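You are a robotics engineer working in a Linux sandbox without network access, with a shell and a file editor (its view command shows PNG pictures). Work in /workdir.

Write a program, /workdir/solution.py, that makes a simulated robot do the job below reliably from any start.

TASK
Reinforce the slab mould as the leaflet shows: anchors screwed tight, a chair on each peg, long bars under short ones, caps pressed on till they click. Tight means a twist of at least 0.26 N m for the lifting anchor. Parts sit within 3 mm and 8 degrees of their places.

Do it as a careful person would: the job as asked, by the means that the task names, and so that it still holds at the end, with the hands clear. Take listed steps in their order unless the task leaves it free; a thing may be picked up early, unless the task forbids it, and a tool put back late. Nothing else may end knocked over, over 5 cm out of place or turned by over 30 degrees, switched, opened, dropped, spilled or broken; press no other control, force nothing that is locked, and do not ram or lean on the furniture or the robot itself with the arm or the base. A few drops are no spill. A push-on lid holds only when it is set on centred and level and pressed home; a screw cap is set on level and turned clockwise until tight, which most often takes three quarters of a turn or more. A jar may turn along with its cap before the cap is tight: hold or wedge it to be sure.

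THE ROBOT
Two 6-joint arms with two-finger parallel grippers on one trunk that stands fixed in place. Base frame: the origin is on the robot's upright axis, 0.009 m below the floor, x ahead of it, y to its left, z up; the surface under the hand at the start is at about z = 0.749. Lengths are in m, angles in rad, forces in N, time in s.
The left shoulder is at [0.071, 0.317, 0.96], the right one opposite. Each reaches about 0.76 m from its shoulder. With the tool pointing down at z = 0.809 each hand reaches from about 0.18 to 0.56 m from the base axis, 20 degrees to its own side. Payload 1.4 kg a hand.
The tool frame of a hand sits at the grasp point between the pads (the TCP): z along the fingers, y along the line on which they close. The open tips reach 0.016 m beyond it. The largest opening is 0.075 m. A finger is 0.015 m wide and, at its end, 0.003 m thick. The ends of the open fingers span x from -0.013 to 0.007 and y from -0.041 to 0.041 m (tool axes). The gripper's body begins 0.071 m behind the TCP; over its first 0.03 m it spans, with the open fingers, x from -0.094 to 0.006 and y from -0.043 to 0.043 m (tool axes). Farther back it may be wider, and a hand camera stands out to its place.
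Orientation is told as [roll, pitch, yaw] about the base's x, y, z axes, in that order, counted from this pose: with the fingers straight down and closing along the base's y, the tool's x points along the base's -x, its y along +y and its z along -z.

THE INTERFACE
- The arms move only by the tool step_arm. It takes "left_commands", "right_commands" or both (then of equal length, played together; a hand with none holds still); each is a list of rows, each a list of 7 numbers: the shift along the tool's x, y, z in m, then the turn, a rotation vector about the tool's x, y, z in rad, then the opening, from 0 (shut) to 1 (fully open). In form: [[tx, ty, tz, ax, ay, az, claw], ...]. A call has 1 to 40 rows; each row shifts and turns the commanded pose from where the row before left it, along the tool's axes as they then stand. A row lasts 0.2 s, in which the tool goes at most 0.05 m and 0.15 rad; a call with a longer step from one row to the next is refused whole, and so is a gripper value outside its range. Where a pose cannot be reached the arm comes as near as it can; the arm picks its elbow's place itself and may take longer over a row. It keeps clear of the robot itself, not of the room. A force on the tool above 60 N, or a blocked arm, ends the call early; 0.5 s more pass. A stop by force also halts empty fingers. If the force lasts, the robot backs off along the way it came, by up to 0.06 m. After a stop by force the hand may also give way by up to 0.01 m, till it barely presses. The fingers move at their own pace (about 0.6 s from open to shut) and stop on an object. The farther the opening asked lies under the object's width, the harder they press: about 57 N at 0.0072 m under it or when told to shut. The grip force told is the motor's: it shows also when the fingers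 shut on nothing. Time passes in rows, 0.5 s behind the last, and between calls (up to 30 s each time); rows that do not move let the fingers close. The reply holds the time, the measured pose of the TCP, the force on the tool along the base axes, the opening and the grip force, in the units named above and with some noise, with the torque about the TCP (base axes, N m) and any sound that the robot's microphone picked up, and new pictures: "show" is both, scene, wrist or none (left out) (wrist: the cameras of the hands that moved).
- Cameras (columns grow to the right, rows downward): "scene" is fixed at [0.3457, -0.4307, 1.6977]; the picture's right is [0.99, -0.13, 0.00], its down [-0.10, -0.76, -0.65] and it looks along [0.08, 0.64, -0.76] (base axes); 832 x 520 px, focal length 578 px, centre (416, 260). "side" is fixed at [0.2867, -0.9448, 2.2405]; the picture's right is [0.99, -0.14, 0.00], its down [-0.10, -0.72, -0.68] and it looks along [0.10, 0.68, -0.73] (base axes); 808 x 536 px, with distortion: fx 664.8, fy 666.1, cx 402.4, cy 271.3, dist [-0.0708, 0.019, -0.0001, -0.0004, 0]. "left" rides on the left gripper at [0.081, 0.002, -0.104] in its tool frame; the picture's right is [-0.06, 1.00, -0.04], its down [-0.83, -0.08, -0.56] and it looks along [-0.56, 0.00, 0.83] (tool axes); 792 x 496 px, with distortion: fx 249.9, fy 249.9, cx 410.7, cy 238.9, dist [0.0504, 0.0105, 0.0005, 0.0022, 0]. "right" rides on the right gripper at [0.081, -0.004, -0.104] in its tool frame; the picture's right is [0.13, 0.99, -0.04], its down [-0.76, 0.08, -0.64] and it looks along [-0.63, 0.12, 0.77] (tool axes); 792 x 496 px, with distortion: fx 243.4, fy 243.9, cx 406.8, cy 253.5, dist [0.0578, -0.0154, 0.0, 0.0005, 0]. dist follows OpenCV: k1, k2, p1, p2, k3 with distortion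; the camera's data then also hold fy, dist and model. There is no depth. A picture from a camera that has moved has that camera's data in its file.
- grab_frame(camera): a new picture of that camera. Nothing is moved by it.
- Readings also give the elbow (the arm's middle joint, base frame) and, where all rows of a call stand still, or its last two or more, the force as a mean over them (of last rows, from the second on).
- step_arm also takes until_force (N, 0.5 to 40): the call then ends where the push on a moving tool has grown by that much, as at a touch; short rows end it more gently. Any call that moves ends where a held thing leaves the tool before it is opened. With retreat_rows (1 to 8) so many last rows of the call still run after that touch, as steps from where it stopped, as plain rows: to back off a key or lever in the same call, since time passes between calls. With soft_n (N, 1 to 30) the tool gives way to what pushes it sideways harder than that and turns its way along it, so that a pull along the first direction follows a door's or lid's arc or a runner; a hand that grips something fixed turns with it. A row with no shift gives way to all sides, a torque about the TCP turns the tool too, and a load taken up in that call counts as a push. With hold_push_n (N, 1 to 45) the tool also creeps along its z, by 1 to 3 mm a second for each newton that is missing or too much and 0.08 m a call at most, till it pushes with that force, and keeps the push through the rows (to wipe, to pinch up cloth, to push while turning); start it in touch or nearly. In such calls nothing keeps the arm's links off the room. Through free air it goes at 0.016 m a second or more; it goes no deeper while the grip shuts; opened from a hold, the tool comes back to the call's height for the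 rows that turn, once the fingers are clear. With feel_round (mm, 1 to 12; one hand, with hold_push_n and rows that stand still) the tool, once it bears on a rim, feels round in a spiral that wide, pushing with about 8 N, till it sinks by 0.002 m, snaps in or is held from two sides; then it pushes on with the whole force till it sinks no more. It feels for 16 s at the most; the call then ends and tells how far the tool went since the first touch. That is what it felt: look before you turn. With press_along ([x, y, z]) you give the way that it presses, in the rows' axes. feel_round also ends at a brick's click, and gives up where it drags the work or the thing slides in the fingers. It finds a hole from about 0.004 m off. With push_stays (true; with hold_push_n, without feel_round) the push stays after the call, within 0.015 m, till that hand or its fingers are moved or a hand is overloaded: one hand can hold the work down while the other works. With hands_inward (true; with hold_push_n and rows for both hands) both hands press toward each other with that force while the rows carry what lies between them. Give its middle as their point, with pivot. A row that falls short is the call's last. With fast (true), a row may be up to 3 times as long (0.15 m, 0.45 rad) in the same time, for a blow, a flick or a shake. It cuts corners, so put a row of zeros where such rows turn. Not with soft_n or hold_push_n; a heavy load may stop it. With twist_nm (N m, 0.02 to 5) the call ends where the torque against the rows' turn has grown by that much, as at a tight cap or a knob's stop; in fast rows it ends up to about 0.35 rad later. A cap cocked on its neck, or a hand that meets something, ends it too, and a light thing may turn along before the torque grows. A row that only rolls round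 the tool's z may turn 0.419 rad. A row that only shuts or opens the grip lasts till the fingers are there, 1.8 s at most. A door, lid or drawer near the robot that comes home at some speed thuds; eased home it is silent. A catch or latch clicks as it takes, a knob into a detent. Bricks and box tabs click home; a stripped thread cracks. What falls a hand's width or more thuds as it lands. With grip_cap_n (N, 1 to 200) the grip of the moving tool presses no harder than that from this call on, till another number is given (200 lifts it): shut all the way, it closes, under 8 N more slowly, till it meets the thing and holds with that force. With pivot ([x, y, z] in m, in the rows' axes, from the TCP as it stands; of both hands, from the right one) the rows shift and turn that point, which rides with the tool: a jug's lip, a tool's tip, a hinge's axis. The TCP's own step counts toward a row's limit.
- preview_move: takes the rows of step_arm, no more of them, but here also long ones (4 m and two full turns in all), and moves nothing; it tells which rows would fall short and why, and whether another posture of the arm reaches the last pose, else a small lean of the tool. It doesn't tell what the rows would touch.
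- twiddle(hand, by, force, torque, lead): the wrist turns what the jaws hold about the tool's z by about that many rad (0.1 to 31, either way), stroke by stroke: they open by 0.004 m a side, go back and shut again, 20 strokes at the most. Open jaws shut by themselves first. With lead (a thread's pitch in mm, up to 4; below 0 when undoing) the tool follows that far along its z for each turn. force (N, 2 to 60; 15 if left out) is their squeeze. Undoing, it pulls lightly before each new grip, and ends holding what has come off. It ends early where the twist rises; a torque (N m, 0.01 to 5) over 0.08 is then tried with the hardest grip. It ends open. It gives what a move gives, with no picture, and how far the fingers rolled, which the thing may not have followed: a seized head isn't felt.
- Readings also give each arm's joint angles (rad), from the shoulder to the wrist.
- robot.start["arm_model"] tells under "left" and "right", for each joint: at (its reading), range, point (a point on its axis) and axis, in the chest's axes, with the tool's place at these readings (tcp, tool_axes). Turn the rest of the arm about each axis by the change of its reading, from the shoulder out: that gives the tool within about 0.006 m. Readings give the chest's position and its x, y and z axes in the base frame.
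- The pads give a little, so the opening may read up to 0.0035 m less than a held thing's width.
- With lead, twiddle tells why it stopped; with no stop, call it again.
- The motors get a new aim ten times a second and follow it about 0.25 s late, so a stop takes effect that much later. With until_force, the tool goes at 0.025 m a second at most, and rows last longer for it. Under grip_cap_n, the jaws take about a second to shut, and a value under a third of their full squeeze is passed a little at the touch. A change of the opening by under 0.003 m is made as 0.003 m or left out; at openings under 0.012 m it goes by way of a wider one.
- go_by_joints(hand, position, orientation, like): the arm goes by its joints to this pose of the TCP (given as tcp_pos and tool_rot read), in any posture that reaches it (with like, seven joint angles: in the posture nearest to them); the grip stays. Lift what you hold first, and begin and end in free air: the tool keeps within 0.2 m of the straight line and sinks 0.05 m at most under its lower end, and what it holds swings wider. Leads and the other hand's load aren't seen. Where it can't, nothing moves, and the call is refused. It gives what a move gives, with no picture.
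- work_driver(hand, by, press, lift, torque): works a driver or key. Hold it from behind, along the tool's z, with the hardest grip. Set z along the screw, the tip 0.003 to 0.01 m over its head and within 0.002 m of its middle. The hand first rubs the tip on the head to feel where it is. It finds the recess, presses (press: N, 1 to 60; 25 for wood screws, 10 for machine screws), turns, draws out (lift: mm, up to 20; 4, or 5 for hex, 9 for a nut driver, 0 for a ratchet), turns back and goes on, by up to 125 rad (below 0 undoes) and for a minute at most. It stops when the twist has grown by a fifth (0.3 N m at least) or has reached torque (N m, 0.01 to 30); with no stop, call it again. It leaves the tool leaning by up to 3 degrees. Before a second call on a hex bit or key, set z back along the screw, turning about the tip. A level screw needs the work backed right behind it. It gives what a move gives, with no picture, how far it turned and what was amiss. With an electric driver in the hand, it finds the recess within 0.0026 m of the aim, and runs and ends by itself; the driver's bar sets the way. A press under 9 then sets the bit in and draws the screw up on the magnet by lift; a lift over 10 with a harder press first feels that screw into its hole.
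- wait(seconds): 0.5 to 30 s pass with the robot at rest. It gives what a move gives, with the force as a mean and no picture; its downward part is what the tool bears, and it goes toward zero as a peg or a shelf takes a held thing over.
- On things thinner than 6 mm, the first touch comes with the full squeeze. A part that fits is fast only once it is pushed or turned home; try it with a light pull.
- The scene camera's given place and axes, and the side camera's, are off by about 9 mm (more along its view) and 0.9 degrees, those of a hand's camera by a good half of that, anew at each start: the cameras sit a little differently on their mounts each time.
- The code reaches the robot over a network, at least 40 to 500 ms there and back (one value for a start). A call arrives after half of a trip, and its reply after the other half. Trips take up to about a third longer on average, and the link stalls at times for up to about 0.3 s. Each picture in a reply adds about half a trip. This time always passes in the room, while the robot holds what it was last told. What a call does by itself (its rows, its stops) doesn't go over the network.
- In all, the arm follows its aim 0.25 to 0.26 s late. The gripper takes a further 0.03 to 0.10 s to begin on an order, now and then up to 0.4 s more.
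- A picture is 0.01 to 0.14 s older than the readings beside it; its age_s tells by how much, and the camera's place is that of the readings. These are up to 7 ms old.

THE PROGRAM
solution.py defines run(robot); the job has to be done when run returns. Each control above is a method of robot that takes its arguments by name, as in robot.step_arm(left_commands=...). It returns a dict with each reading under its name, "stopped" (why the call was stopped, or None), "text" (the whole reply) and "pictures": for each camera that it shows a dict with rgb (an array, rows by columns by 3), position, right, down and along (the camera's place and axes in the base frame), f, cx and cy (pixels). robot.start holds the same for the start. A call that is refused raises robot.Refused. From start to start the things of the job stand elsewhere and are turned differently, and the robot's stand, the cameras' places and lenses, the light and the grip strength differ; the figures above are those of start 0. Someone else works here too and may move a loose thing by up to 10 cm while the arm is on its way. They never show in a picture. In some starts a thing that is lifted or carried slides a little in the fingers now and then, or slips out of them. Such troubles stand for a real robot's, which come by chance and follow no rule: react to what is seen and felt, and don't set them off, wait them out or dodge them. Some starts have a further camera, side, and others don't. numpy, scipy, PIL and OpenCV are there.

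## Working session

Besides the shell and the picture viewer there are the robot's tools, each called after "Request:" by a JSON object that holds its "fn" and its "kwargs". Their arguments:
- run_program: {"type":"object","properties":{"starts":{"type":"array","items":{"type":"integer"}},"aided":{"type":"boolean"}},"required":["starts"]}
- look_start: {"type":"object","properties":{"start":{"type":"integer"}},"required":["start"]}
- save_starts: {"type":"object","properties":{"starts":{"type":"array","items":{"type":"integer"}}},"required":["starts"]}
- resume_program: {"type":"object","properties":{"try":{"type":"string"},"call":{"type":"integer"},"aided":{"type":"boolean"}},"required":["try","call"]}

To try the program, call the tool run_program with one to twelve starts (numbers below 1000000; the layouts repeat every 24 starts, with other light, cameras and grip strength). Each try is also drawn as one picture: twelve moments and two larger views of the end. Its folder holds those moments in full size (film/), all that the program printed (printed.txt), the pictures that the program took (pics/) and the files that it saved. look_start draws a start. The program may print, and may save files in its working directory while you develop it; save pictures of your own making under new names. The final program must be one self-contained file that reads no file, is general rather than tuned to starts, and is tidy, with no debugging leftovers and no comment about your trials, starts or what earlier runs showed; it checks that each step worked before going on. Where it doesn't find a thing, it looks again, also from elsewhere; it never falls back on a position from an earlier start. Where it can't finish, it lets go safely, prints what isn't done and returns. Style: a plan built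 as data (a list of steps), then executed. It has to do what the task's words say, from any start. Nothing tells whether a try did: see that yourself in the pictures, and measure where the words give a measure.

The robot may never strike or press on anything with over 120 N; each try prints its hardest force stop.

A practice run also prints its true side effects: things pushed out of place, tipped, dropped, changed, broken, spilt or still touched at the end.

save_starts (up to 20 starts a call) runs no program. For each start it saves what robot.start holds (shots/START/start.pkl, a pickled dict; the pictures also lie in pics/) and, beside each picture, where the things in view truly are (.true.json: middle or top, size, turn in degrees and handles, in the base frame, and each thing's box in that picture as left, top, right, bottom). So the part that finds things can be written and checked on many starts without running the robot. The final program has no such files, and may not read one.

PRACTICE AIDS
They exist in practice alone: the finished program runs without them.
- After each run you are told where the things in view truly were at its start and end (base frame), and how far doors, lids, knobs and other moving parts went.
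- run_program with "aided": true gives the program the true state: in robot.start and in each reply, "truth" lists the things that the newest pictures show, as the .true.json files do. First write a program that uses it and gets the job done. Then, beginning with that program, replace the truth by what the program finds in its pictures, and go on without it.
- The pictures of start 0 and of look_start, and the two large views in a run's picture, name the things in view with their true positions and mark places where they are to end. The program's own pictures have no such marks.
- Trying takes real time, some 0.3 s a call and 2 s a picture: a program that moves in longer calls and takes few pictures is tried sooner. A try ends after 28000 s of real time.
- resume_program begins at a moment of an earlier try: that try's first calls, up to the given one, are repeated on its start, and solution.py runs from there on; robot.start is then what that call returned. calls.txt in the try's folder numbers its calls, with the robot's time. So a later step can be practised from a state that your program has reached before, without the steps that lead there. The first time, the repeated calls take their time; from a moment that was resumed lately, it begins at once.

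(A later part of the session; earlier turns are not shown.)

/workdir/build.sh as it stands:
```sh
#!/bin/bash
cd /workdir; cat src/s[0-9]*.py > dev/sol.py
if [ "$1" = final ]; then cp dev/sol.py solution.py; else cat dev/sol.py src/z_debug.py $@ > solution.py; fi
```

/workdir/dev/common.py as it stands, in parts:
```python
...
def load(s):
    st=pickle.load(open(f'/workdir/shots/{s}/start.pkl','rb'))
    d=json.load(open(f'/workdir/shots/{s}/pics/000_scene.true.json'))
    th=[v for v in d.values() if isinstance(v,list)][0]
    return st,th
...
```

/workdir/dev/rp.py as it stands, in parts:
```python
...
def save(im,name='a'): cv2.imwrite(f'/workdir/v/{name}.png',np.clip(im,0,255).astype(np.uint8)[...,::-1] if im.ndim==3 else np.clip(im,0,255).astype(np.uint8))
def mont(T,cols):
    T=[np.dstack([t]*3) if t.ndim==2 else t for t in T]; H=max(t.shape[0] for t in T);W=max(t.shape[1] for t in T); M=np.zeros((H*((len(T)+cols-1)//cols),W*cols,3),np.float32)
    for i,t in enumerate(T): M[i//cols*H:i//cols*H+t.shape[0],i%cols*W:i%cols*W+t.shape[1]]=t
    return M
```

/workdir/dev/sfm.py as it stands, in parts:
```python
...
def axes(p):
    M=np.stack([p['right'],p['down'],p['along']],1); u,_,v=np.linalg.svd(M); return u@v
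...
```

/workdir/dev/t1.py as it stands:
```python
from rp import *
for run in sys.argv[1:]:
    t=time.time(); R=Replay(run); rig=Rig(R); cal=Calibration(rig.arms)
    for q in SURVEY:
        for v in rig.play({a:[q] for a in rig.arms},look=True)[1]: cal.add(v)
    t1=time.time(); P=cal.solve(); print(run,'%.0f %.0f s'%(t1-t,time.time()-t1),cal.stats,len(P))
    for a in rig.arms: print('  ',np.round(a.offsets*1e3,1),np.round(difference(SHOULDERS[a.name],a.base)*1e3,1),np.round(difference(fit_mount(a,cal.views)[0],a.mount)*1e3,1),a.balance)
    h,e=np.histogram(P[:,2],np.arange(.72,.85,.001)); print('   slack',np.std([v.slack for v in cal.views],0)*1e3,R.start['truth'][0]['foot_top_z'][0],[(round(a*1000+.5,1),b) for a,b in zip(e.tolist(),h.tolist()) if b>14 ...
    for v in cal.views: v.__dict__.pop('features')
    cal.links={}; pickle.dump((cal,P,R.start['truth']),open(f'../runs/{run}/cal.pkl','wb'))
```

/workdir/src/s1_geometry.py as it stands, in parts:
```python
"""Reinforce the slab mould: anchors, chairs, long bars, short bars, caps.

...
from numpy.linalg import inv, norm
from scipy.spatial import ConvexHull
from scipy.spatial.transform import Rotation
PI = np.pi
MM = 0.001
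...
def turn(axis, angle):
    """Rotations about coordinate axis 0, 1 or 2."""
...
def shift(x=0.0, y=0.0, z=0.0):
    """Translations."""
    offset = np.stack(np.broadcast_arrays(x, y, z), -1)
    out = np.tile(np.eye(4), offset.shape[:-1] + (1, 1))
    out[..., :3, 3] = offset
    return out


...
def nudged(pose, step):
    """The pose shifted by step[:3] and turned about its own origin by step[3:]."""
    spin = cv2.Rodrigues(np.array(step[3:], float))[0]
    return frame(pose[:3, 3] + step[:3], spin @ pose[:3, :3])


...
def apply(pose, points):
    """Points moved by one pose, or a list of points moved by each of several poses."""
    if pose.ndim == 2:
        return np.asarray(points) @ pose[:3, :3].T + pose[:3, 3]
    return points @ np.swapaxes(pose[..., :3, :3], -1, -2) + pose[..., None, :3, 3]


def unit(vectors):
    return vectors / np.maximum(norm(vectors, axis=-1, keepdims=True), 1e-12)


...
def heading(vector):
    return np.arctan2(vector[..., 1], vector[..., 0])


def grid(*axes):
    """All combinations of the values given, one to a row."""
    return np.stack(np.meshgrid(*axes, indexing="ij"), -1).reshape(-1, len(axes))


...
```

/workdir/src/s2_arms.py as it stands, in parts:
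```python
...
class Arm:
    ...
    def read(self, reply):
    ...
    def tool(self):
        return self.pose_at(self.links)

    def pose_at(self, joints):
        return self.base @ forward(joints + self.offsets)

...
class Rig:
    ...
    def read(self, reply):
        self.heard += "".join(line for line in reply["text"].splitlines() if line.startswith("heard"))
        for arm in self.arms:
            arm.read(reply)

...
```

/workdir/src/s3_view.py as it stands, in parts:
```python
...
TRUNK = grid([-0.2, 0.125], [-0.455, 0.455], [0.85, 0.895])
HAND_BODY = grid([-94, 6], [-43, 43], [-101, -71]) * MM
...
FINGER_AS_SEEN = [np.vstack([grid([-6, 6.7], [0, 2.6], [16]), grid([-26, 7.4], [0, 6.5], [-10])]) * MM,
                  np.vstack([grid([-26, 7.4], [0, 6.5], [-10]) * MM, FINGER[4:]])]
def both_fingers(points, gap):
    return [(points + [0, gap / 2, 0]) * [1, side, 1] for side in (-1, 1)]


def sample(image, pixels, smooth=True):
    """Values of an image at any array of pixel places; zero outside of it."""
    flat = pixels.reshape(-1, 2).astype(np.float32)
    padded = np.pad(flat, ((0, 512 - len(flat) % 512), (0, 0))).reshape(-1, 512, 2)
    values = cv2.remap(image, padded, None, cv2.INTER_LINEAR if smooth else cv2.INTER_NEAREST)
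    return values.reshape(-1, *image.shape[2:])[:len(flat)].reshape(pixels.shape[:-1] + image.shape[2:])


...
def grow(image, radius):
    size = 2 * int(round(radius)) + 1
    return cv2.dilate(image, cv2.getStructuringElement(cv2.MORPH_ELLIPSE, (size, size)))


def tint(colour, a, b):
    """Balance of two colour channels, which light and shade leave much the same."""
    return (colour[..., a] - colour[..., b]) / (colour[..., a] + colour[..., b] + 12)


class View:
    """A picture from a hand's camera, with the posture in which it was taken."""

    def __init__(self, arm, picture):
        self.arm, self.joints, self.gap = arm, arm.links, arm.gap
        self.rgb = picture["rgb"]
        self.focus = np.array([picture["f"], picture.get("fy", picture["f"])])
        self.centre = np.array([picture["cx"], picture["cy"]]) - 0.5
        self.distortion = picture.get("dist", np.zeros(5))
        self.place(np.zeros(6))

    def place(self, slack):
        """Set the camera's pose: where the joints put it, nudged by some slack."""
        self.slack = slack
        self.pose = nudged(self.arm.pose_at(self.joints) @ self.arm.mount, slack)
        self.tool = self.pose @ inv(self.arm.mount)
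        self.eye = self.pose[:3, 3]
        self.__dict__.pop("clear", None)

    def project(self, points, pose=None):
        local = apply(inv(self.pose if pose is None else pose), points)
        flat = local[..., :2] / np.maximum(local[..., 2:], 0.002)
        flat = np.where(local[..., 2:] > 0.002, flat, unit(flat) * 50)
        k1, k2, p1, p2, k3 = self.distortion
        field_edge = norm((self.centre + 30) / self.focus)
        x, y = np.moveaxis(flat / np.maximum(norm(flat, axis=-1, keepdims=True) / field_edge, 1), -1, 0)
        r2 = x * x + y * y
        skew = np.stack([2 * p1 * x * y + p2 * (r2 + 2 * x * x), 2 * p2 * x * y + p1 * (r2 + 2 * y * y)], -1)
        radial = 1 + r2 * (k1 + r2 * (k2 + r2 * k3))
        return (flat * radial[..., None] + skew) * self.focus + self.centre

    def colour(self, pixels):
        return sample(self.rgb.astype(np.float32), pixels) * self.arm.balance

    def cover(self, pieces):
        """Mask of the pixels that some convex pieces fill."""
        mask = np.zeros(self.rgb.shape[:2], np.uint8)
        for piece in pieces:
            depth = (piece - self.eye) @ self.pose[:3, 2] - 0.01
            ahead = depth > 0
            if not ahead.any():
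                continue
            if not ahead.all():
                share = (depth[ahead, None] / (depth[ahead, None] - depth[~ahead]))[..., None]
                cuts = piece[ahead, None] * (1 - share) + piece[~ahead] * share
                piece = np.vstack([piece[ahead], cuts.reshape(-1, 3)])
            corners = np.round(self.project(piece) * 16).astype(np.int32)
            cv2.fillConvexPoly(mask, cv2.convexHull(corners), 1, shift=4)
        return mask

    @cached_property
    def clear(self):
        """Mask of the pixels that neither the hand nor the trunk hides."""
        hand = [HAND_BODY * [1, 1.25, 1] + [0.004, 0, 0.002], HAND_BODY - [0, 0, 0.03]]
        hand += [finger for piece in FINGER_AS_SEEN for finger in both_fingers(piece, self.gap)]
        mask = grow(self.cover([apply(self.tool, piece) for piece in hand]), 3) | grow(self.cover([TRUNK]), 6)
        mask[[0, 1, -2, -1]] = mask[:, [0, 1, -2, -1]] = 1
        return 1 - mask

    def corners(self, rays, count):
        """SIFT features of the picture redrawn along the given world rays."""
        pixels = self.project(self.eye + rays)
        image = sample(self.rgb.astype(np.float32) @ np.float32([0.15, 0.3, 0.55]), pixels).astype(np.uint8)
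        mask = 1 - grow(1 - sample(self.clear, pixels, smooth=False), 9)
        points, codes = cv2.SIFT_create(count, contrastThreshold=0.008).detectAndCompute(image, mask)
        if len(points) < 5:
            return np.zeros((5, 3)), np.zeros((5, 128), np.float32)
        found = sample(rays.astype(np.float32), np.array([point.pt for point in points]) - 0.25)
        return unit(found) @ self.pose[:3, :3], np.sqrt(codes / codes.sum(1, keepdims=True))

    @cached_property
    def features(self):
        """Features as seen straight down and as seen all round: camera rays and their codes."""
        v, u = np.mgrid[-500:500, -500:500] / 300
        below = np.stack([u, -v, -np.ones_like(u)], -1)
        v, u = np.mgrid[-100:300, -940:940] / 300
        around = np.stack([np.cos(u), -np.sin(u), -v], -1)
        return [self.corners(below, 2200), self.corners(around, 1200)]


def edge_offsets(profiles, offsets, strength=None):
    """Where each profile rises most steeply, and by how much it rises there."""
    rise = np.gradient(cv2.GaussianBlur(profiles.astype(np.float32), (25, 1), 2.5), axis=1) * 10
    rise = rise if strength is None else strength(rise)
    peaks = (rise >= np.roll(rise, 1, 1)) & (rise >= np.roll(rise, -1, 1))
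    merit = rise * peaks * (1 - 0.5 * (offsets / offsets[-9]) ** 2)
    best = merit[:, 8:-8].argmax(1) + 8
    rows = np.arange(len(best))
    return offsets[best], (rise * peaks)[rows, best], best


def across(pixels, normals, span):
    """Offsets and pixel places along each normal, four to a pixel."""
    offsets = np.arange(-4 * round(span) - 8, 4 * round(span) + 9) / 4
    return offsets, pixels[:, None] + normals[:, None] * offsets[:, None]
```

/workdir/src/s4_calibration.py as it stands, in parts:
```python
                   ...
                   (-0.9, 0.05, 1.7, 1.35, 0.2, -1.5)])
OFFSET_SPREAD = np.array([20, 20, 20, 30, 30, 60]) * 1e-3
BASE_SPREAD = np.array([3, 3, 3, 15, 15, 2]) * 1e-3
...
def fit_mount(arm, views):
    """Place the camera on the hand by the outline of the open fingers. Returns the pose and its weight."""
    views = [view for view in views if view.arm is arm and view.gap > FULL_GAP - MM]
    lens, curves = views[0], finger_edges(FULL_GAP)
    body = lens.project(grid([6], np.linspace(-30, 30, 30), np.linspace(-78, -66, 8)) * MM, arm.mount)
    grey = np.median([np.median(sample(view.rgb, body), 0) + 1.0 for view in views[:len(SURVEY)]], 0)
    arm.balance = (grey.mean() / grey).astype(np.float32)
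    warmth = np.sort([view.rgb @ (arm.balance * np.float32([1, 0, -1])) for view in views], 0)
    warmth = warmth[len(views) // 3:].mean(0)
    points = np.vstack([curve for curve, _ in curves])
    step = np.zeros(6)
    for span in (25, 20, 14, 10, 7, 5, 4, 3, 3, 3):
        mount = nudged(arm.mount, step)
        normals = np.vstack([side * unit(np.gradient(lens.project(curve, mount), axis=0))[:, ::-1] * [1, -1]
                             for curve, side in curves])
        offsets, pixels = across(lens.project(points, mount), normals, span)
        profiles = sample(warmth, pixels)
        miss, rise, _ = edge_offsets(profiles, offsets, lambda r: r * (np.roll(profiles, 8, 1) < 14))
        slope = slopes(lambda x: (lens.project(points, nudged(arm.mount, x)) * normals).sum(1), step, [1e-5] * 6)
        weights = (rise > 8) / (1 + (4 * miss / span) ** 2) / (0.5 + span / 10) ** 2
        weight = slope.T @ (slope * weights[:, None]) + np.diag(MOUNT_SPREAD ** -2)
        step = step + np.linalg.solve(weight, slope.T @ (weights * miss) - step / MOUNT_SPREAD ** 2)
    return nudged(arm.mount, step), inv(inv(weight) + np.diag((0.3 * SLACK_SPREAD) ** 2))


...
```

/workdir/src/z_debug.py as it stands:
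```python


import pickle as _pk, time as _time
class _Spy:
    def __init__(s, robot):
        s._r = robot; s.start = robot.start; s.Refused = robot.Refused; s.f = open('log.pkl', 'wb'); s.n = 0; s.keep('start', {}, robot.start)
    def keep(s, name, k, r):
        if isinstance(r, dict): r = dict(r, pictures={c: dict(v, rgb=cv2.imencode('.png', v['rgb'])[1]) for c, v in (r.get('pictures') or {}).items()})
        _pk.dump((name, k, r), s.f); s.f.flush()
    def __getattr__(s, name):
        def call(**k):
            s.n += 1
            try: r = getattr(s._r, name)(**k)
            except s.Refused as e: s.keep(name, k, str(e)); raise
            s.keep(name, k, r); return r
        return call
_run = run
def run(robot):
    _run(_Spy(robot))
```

View /workdir/v/top.png

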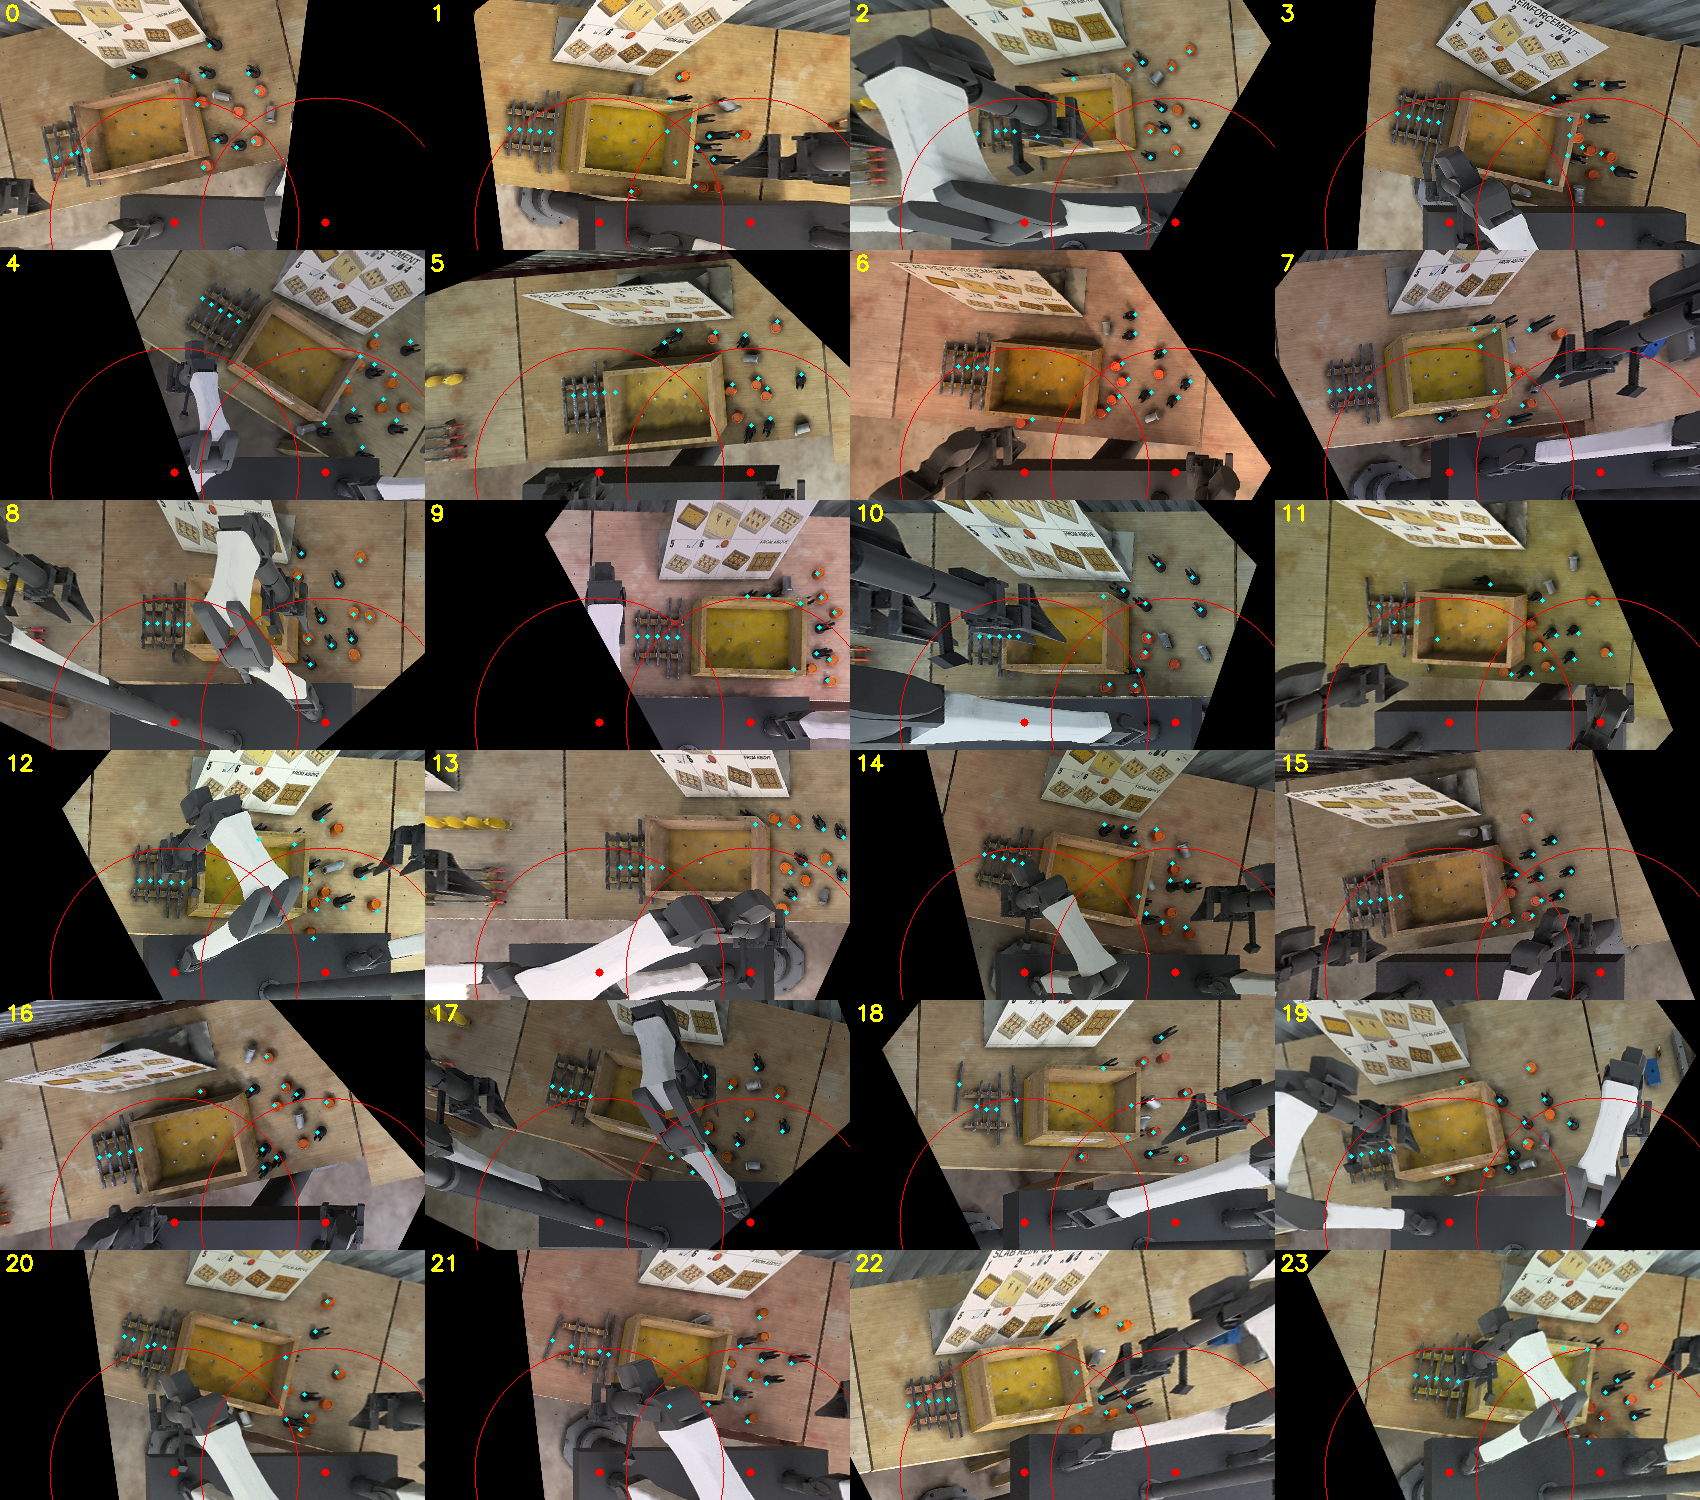

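View /workdir/start0/pics/000_scene.png

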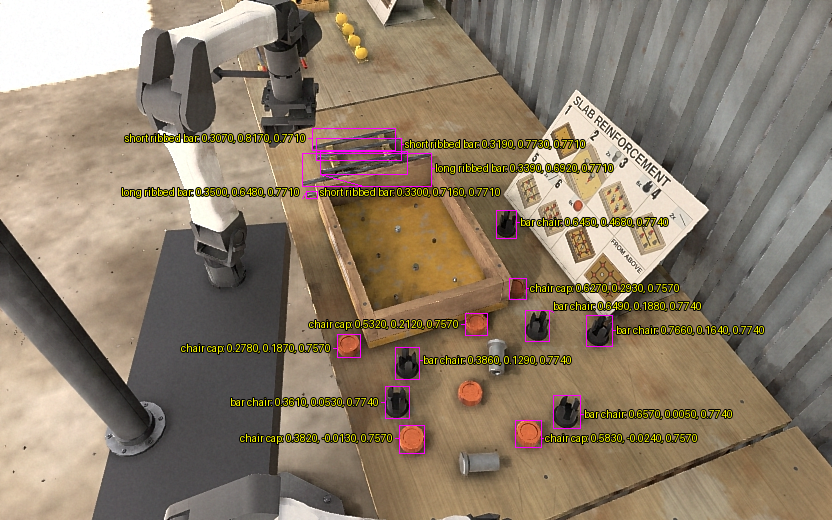

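```bash
cd /workdir && ./build.sh; cd dev && cat > t2.py <<'EOF'
from rp import *
cal,P,truth=pickle.load(open(f'../runs/{sys.argv[1]}/cal.pkl','rb'))
save(mont([cv2.resize(v.rgb,None,fx=.6,fy=.6,interpolation=cv2.INTER_AREA) for v in cal.views],4))
for t in truth[:3]: print(t)
print(set(t['name'] for t in truth))
for v in cal.views: print(v.arm.name,v.eye,v.pose[:3,2],v.tool[:3,3])
EOF
rm -f ../v/a.png; python3 t2.py 020_start255
```

```text
{'name': 'bar chair', 'centre': [0.53, -0.033, 0.761], 'size': [0.041, 0.041, 0.047], 'yaw': -99.0, 'tilt': 0, 'foot_top_z': [0.737, 0.784]}
{'name': 'bar chair', 'centre': [0.37, -0.147, 0.761], 'size': [0.041, 0.041, 0.047], 'yaw': 105.0, 'tilt': 0, 'foot_top_z': [0.737, 0.784]}
{'name': 'bar chair', 'centre': [0.462, -0.187, 0.761], 'size': [0.041, 0.041, 0.047], 'yaw': -179.0, 'tilt': 0, 'foot_top_z': [0.737, 0.784]}
{'chair cap', 'short ribbed bar', 'long ribbed bar', 'bar chair'}
left [0.2116 0.3054 1.1146] [ 0.6096 -0.1071 -0.7855] [0.2818 0.2978 1.0155]
right [ 0.1875 -0.3181  1.1349] [ 0.5113  0.0706 -0.8565] [ 0.2722 -0.3114  1.0173]
left [0.2592 0.5375 1.0865] [ 0.7039  0.2574 -0.662 ] [0.3394 0.5724 1.002 ]
right [ 0.2434 -0.1005  1.1032] [ 0.5469  0.3651 -0.7534] [ 0.3326 -0.0468  1.0022]
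left [0.5416 0.4519 1.0691] [-0.1217  0.8089 -0.5752] [0.5251 0.5456 0.9933]
right [ 0.5589 -0.1766  1.0727] [-0.2808  0.6895 -0.6677] [ 0.5148 -0.069   0.9859]
left [0.1641 0.5901 1.0722] [ 0.5908 -0.5146 -0.6214] [0.2366 0.5339 0.9923]
right [ 0.133  -0.0225  1.0841] [ 0.6031 -0.3916 -0.6949] [ 0.2259 -0.0864  0.9928]
left [0.4797 0.4521 1.1103] [ 0.0478 -0.6284 -0.7765] [0.4918 0.3795 1.0134]
right [ 0.4577 -0.1337  1.1195] [ 0.1587 -0.5798 -0.7992] [ 0.4762 -0.2277  1.0105]
left [0.3142 0.1841 1.042 ] [ 0.2984  0.5006 -0.8126] [0.3432 0.2458 0.9411]
right [ 0.3075 -0.4485  1.0576] [ 0.0758  0.5906 -0.8034] [ 0.3294 -0.3581  0.9463]
left [0.2572 0.0665 1.0886] [ 0.6111 -0.4356 -0.6609] [0.3308 0.0197 1.0038]
right [ 0.2238 -0.5328  1.1068] [ 0.6167 -0.2311 -0.7525] [ 0.3201 -0.5732  1.0061]
left [0.5447 0.1283 1.0702] [-0.2968 -0.7419 -0.6012] [0.5159 0.0373 0.9948]
right [ 0.5312 -0.4423  1.0689] [-0.1771 -0.7742 -0.6077] [ 0.4964 -0.5584  0.9892]
left [0.1477 0.0165 1.0778] [ 0.681   0.3346 -0.6514] [0.2248 0.06   0.9943]
right [ 0.1304 -0.6043  1.0868] [ 0.524   0.5018 -0.6882] [ 0.2157 -0.5301  0.9958]
```

View /workdir/v/a.png

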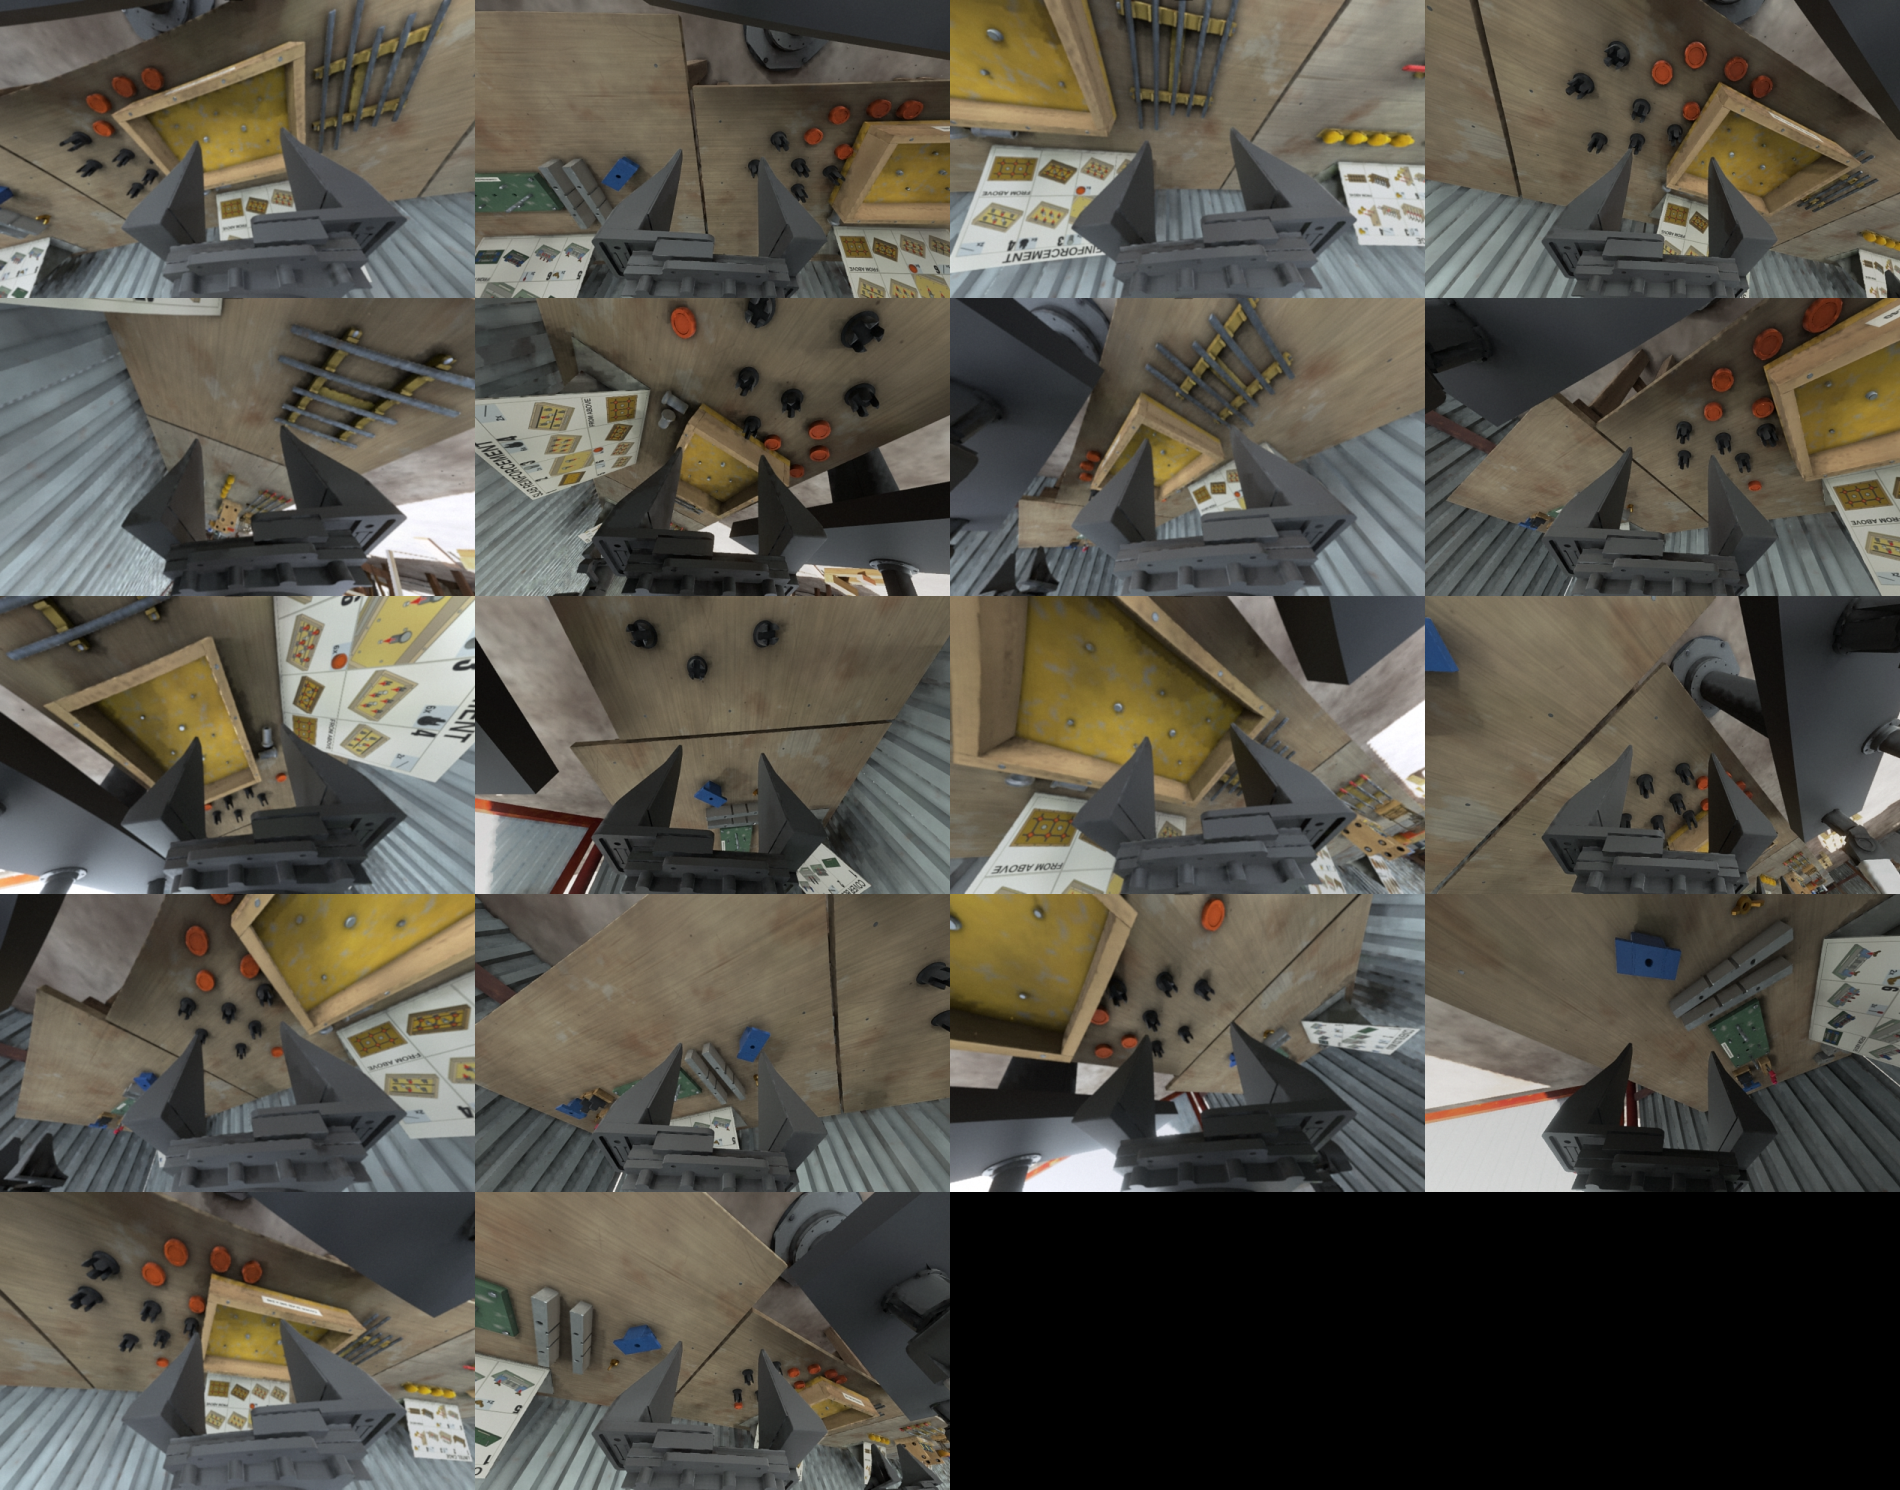

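```bash
cd /workdir && python3 - <<'EOF'
import re
p='src/s3_view.py'; s=open(p).read()
a=s.index('class View:'); b=s.index('    def corners(self')
s=s[:a]+'''class View:
    """An undistorted picture from a hand's camera, with the posture in which it was taken."""

    def __init__(self, arm, picture):
        self.arm, self.joints, self.gap = arm, arm.links, arm.gap
        self.focus, self.centre = picture["f"], np.array([picture["cx"], picture["cy"]]) - 0.5
        lens, ideal = (np.array([[self.focus, 0, self.centre[0]], [0, fy, self.centre[1]], [0, 0, 1]])
                       for fy in (picture.get("fy", self.focus), self.focus))
        rgb = np.ascontiguousarray(picture["rgb"], np.uint8)
        maps = cv2.initUndistortRectifyMap(lens, np.array(picture.get("dist", np.zeros(5)), float), None, ideal,
                                           rgb.shape[1::-1], cv2.CV_32FC1)
        self.rgb = cv2.remap(rgb, *maps, cv2.INTER_CUBIC, borderMode=cv2.BORDER_REPLICATE)
        self.border = 1 - cv2.remap(np.ones(rgb.shape[:2], np.uint8), *maps, cv2.INTER_NEAREST)
        self.place(np.zeros(6))

    def place(self, slack):
        """Set the camera's pose: where the joints put it, nudged by some slack."""
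        self.slack = slack
        self.pose = nudged(self.arm.pose_at(self.joints) @ self.arm.mount, slack)
        self.tool = self.pose @ inv(self.arm.mount)
        self.eye = self.pose[:3, 3]
        self.__dict__.pop("clear", None)

    def project(self, points, pose=None):
        local = apply(inv(self.pose if pose is None else pose), points)
        depth = local[..., 2:]
        return np.where(depth > 0.005, local[..., :2] / np.maximum(depth, 0.005), 50) * self.focus + self.centre

    def colour(self, pixels):
        return sample(self.rgb, pixels) * self.arm.balance

    def rim(self, piece):
        """The corners of a convex piece that lie on its outline, in order."""
        depth = (piece - self.eye) @ self.pose[:3, 2] - 0.01
        ahead = depth > 0
        if not ahead.any():
            return piece[:1]
        share = (depth[ahead, None] / (depth[ahead, None] - depth[~ahead]))[..., None]
        cuts = piece[ahead, None] * (1 - share) + piece[~ahead] * share
        piece = np.vstack([piece[ahead], cuts.reshape(-1, 3)])
        return piece[cv2.convexHull(self.project(piece).astype(np.float32), returnPoints=False).ravel()]

    def cover(self, pieces):
        """Mask of the pixels that some convex pieces fill."""
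        mask = np.zeros(self.rgb.shape[:2], np.uint8)
        for piece in pieces:
            cv2.fillConvexPoly(mask, np.round(self.project(self.rim(piece)) * 16).astype(np.int32), 1, shift=4)
        return mask

    @cached_property
    def clear(self):
        """Mask of the pixels that neither the hand nor the trunk hides."""
        hand = [HAND_BODY * [1, 1.25, 1] + [0.004, 0, 0.002], HAND_BODY - [0, 0, 0.03]]
        hand += [finger for piece in FINGER_AS_SEEN for finger in both_fingers(piece, self.gap)]
        hand = self.cover([apply(self.tool, piece) for piece in hand])
        return 1 - (grow(hand | self.border, 3) | grow(self.cover([TRUNK]), 6))

    def outline(self, pieces, mask):
        """Points along the joint outline of convex pieces, within a mask, with their outward normals."""
        points, normals, rims = [], [], [self.rim(piece) for piece in pieces]
        for rim in rims:
            sides = np.roll(rim, -1, 0) - rim
            ends = np.cumsum(norm(sides, axis=1))
            along = np.arange(0, ends[-1], 1.5 * norm(rim - self.eye, axis=1).mean() / self.focus)
            side = np.searchsorted(ends, along, "right")
            points.append(rim[side] + sides[side] - unit(sides[side]) * (ends[side] - along)[:, None])
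            normals.append(unit(self.project(rim + sides) - self.project(rim))[side, ::-1] * [1, -1])
        points, normals = np.vstack(points), np.vstack(normals)
        beside = self.project(points) + np.multiply.outer([-1.5, 1.4, 2.5], normals)
        free = sample(mask, beside, False).all(0) & ~sample(self.cover(rims), beside[1:], False).any(0)
        return points[free], normals[free]

'''+s[b:]
s=s.replace('''def edge_offsets(profiles, offsets, strength=None):''','''def edge_offsets(profiles, offsets, strength):''').replace('''    rise = np.gradient(cv2.GaussianBlur(profiles.astype(np.float32), (25, 1), 2.5), axis=1) * 10
    rise = rise if strength is None else strength(rise)
''','''    rise = strength(np.gradient(cv2.GaussianBlur(profiles.astype(np.float32), (25, 1), 2.5), axis=1) * 10)
''').replace('''    rows = np.arange(len(best))
    return offsets[best], (rise * peaks)[rows, best], best
''','''    return offsets[best], (rise * peaks)[np.arange(len(best)), best]
''')
open(p,'w').write(s)
p='src/s4_calibration.py'; s=open(p).read()
s=s.replace("miss, rise, _ = edge","miss, rise = edge").replace("[20, 20, 20, 30, 30, 60]","[20, 20, 20, 50, 50, 60]")
open(p,'w').write(s)
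EOF
cat > src/s5_things.py <<'EOF'
# ---------------------------------------------------------------------------- things

def ring(radius, height, angles=np.arange(24) * PI / 12):
    return np.c_[radius * np.cos(angles), radius * np.sin(angles), np.full(len(angles), height)]


def lathe(*profile):
    """A convex round piece from pairs of radius and height."""
    return np.vstack([ring(*pair) for pair in profile])


def prong(*profile):
    """A quarter of a round piece, cut back by half a slot's width on both sides."""
    return np.vstack([np.vstack([ring(r, z, np.linspace(np.arcsin(slot / r), np.arccos(slot / r), 5)),
                                 [slot, slot, z]]) for r, slot, z in profile])


@dataclass(eq=False)
class Solid:
    """A box, or a cylinder about its z, that the hands have to keep clear of."""
    pose: np.ndarray
    half: np.ndarray
    round: bool = False

    def distance(self, points):
        x, y, z = np.moveaxis(np.abs(apply(inv(self.pose), points)), -1, 0)
        spans = (np.hypot(x, y), z) if self.round else (x, y, z)
        over = np.array([span - half for span, half in zip(spans, self.half[-len(spans):])])
        return np.sqrt((np.maximum(over, 0) ** 2).sum(0)) + np.minimum(over.max(0), 0)

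    @property
    def corners(self):
        return apply(self.pose, (lathe((1, -1), (1, 1)) if self.round else grid(*[[-1, 1]] * 3)) * self.half)


@dataclass(eq=False)
class Kind:
    """A sort of thing. Its convex pieces are in nominal millimetres about its middle, its axis along z."""
    name: str
    pieces: list
    edge: tuple
    shine: float = 0.0

    def contrast(self, rise):
        """How much a change of colour looks like the step from such a thing to its background."""
        return rise @ np.float32(self.edge) + self.shine * np.abs(rise @ np.float32([0.2, 0.4, 0.4]))


PEGS = grid([60, -60], [0, -110, 110], [0])
STUDS = grid([0], [-55, 55], [0])
PEG_HEIGHT, STUD_HEIGHT, FLOOR_HEIGHT, WALL_HEIGHT = 8, 9, 21, 62
INNER, OUTER = np.array([120, 170]), np.array([138, 188])
WALLS = [grid(*span, [0, WALL_HEIGHT]) * [side, side, 1] for side in (-1, 1)
         for span in (([INNER[0], OUTER[0]], [-OUTER[1], OUTER[1]]), ([-OUTER[0], OUTER[0]], [INNER[1], OUTER[1]]))]
MOULD = Kind("mould", WALLS + [lathe((3.6, 0), (3.6, 5), (2.75, PEG_HEIGHT)) + peg for peg in PEGS]
             + [lathe((6, 0), (6, STUD_HEIGHT)) + stud for stud in STUDS], (0.3, 0.5, -1.2))
ANCHOR = Kind("anchor", [lathe((13, -28.2), (13, 18.3)), lathe((13, 18.3), (17.1, 22.3), (17.1, 28.2))],
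              (1.0, 0, -1.0), shine=0.6)
CHAIR = Kind("chair", [lathe((20.6, -23.5), (20.6, -20.9)), lathe((15.8, -20.9), (15.8, -3))]
             + list(apply(turn(2, np.arange(4) * PI / 2), prong((15.8, 5.9, -3), (15.8, 5.9, 18.9), (15.1, 7.9, 23.5)))),
             (1.2, 0, -0.8))
CAP = Kind("cap", [lathe((20, -8.1), (20, 8.1))], (-1.0, 1.25, 0))
LONG_BAR = Kind("long bar", [lathe((5, -156.5), (5, 156.5))], (1.2, 0, -1.1), shine=0.2)
SHORT_BAR = Kind("short bar", [lathe((5, -106), (5, 106))], (1.2, 0, -1.1), shine=0.2)


@dataclass(eq=False)
class Thing:
    """A thing at its pose. Its size is the true length of a nominal millimetre."""
    kind: Kind
    pose: np.ndarray
    size: float
    match: float = 0.0
    seen: int = 0
    doubt: np.ndarray = None

    @property
    def middle(self):
        return self.pose[:3, 3]

    @property
    def axis(self):
        return self.pose[:3, 2]

    @property
    def pieces(self):
        return [apply(self.pose, piece * self.size) for piece in self.kind.pieces]

    @property
    def solid(self):
        return Solid(self.pose, np.vstack(self.kind.pieces).max(0) * self.size, round=True)

    def edges(self, view, mask, span):
        """How far the outline misses the edges in a view, which of them are clear, and how a step moves it."""
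        points, normals = view.outline(self.pieces, mask)
        if len(points) == 0:
            return np.zeros((0, 10))
        pixels, depth = view.project(points), (points - view.eye) @ view.pose[:3, 2]
        reach = np.clip(span * view.focus / np.median(depth), 2, 30)
        offsets, places = across(pixels, normals, reach)
        colours = view.colour(places)
        usable = sample(mask, places, False)
        miss, rise = edge_offsets(colours, offsets, lambda rise: self.kind.contrast(rise) * usable)
        push = np.c_[normals * view.focus, -((pixels - view.centre) * normals).sum(1)] @ view.pose[:3, :3].T
        push, lever = push / depth[:, None], points - self.middle
        clear = rise > 3 + 0.06 * colours.mean((1, 2))
        return np.c_[miss, clear, clear / (1 + (3 * miss / reach) ** 2) ** 2 / reach ** 2,
                     push, np.cross(lever, push), (lever * push).sum(1)]

    def fitted(self, sights, spread, spans, axes=np.eye(3)):
        """This thing with its outline laid onto the edges in some pairs of view and mask.

        The spread tells how far place, turn and size may give, along the axes. The edges are sought
        within each of the spans in turn.
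        """
        basis = block_diag(axes, axes, 1.0)
        prior = basis @ np.diag(np.maximum(spread, 1e-5) ** -2) @ basis.T
        step, thing = np.zeros(7), self
        for span in spans:
            rows = np.vstack([np.zeros((0, 10))] + [thing.edges(view, mask, span * MM) for view, mask in sights])
            (miss, clear, weights), slope = rows[:, :3].T, rows[:, 3:]
            doubt = inv(slope.T @ (slope * weights[:, None]) + prior)
            change = doubt @ (slope.T @ (weights * miss) - prior @ step)
            step = step + change
            match = (clear * np.exp(-((miss - slope @ change) / 1.3) ** 2)).sum() / max(len(rows), 25)
            thing = replace(self, pose=nudged(self.pose, step[:6]), size=self.size * (1 + step[6]),
                            match=match, seen=len(rows), doubt=np.sqrt(np.diag(doubt)))
        return thing


EOF
sed -i 's/^from scipy.spatial import ConvexHull/from scipy.linalg import block_diag\nfrom scipy.spatial import ConvexHull/' src/s1_geometry.py
cat > src/s6_finding.py <<'EOF'
# ---------------------------------------------------------------------------- finding things

def mosaic(sights, cells, feature):
    """Mean of a colour feature at some cells, favouring near views from above, and its weight."""
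    total, weight = 0.0, 1e-9
    for view, mask in sights:
        pixels, towards = view.project(cells), view.eye - cells
        share = sample(mask, pixels, False) * (0.3 * towards[..., 2] / (towards ** 2).sum(-1)) ** 2
        total, weight = total + feature(view, view.colour(pixels)) * share, weight + share
    return total / weight, weight


def plane_cells(pose, half, pitch):
    """Cells in a rectangle about the origin of a pose; rows run along its x."""
    xs, ys = (np.arange(-round(h / pitch), round(h / pitch) + 1) * pitch for h in half)
    return apply(pose, grid(xs, ys, [0.0])).reshape(len(xs), len(ys), 3)


def peak(image):
    return np.unravel_index(np.argmax(image), image.shape)


def find_mould(views, height):
    """The mould, found by its yellow floor and fitted by its walls, pegs and studs."""
    sights, pitch = [(view, view.clear) for view in views], 0.005
    cells = plane_cells(shift(0.5, 0, height + 0.04), (0.5, 0.9), pitch)
    yellow, weight = mosaic(sights, cells, lambda _, colour: tint(colour, 1, 2))
    yellow = np.where(weight > 0.05, np.maximum(yellow, np.median(yellow[weight > 1])), 0).astype(np.float32)
    yaws, scores = np.arange(-PI / 2, PI / 2, 0.04), []
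    for yaw in yaws:
        inside = np.abs(plane_cells(turn(2, -yaw), (0.22, 0.22), pitch)[..., :2]) < INNER * MM
        scores.append(cv2.filter2D(yellow, -1, inside.all(-1) / inside.all(-1).sum()))
    best = peak(np.array(scores))
    guess = Thing(MOULD, shift(*cells[best[1:]][:2], height + FLOOR_HEIGHT * MM) @ turn(2, yaws[best[0]]), MM)
    return guess.fitted(sights, [0.03, 0.03, 0.02, 0, 0, 0.2, 0.05], (30, 25, 20, 15, 10, 8, 6, 4, 3, 2, 2))


EOF
./build.sh; cd dev; python3 t1.py 020_start240 020_start244 020_start251 > /tmp/a.txt & cd /workdir/dev; python3 t1.py 020_start255 020_start258 020_start262 >/tmp/b.txt; wait; cat /tmp/a.txt /tmp/b.txt | grep slack
cat >> rp.py <<'EOF'
def tile(view,things,S=300,mask=None,gamma=.7,pad=1.25):
    pts=np.vstack([view.outline(t.pieces,view.clear if mask is None else mask)[0] for t in things]); 
    uv=view.project(np.vstack(things[0].pieces)); uv=np.clip(uv,0,[792,496]); c=(uv.max(0)+uv.min(0))/2; k=S/((uv.max(0)-uv.min(0)).max()*pad+6)
    im=cv2.warpAffine(view.rgb,np.array([[k,0,S/2-k*c[0]],[0,k,S/2-k*c[1]]]),(S,S),flags=cv2.INTER_CUBIC); im=(255*(im/255.)**gamma).astype(np.uint8)
    for u in view.project(pts): cv2.circle(im,tuple(np.round(((u-c)*k+S/2)*16).astype(int).tolist()),8 if k>2 else 1,(0,255,255),-1,8,4)
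    return im
EOF
cat > t3.py <<'EOF'
from rp import *
T=[]
for run in sys.argv[1:]:
    cal,P,truth=pickle.load(open(f'../runs/{run}/cal.pkl','rb')); t=time.time()
    m=find_mould(cal.views,0.74); L=[max(t['size']) for t in truth if t['name'].startswith('long')]
    print(run,m.middle,heading(m.pose[:3,0]).round(3),round(m.size*1e3,4),round(m.match,2),m.seen,'truth',np.array(L)/.313,truth[0]['foot_top_z'][0],round(time.time()-t,1))
    vs=sorted(cal.views,key=lambda v:-len(v.outline(m.pieces,v.clear)[0]))[:2]
    T+=[tile(v,[m],480,pad=1) for v in vs]
save(mont(T,4))
EOF
rm ../v/a.png; python3 t3.py 020_start{240,244,251,255,258,262}
```

```text
   slack [0.3504 0.3279 0.2663 1.4514 1.2851 0.8563] 0.749 [(743.5, 67), (744.5, 125), (745.5, 32), (766.5, 46)]
   slack [0.2766 0.1954 0.2014 1.5228 2.0896 0.7402] 0.749 [(743.5, 41), (744.5, 57), (766.5, 22)]
   slack [0.3032 0.2442 0.2327 1.2816 1.5723 0.8924] 0.747 [(745.5, 22), (746.5, 125), (747.5, 104), (748.5, 18), (766.5, 22)]
   slack [0.6024 0.3609 0.3484 1.302  2.1847 1.1209] 0.737 [(737.5, 25), (738.5, 64), (739.5, 73), (759.5, 15)]
   slack [0.3992 0.245  0.2726 1.5066 1.9091 1.0126] 0.74 [(739.5, 21), (740.5, 137), (741.5, 76), (742.5, 15), (759.5, 19)]
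   slack [0.2858 0.2207 0.2187 1.2097 1.7011 0.7456] 0.736 [(729.5, 108), (730.5, 212), (731.5, 42), (751.5, 25)]
020_start240 [0.4185 0.4174 0.7671] 0.253 1.075 0.56 8303 truth [1.0639 1.0639] 0.749 0.9
020_start244 [ 0.5224 -0.1674  0.7667] -0.58 1.0652 0.62 8133 truth [1.0543 1.0543] 0.749 0.9
020_start251 [0.4356 0.16   0.7667] -0.039 0.9457 0.59 8579 truth [0.9361 0.9361] 0.747 0.9
020_start255 [0.3978 0.2446 0.7602] 0.138 1.0052 0.56 8665 truth [0.9904 0.9904] 0.737 0.9
020_start258 [0.4861 0.1262 0.7603] -0.028 0.9482 0.62 7903 truth [0.9361 0.9361] 0.74 0.9
020_start262 [0.388  0.3585 0.7512] 0.159 1.0048 0.59 8971 truth [0.9936 0.9936] 0.736 0.9
```

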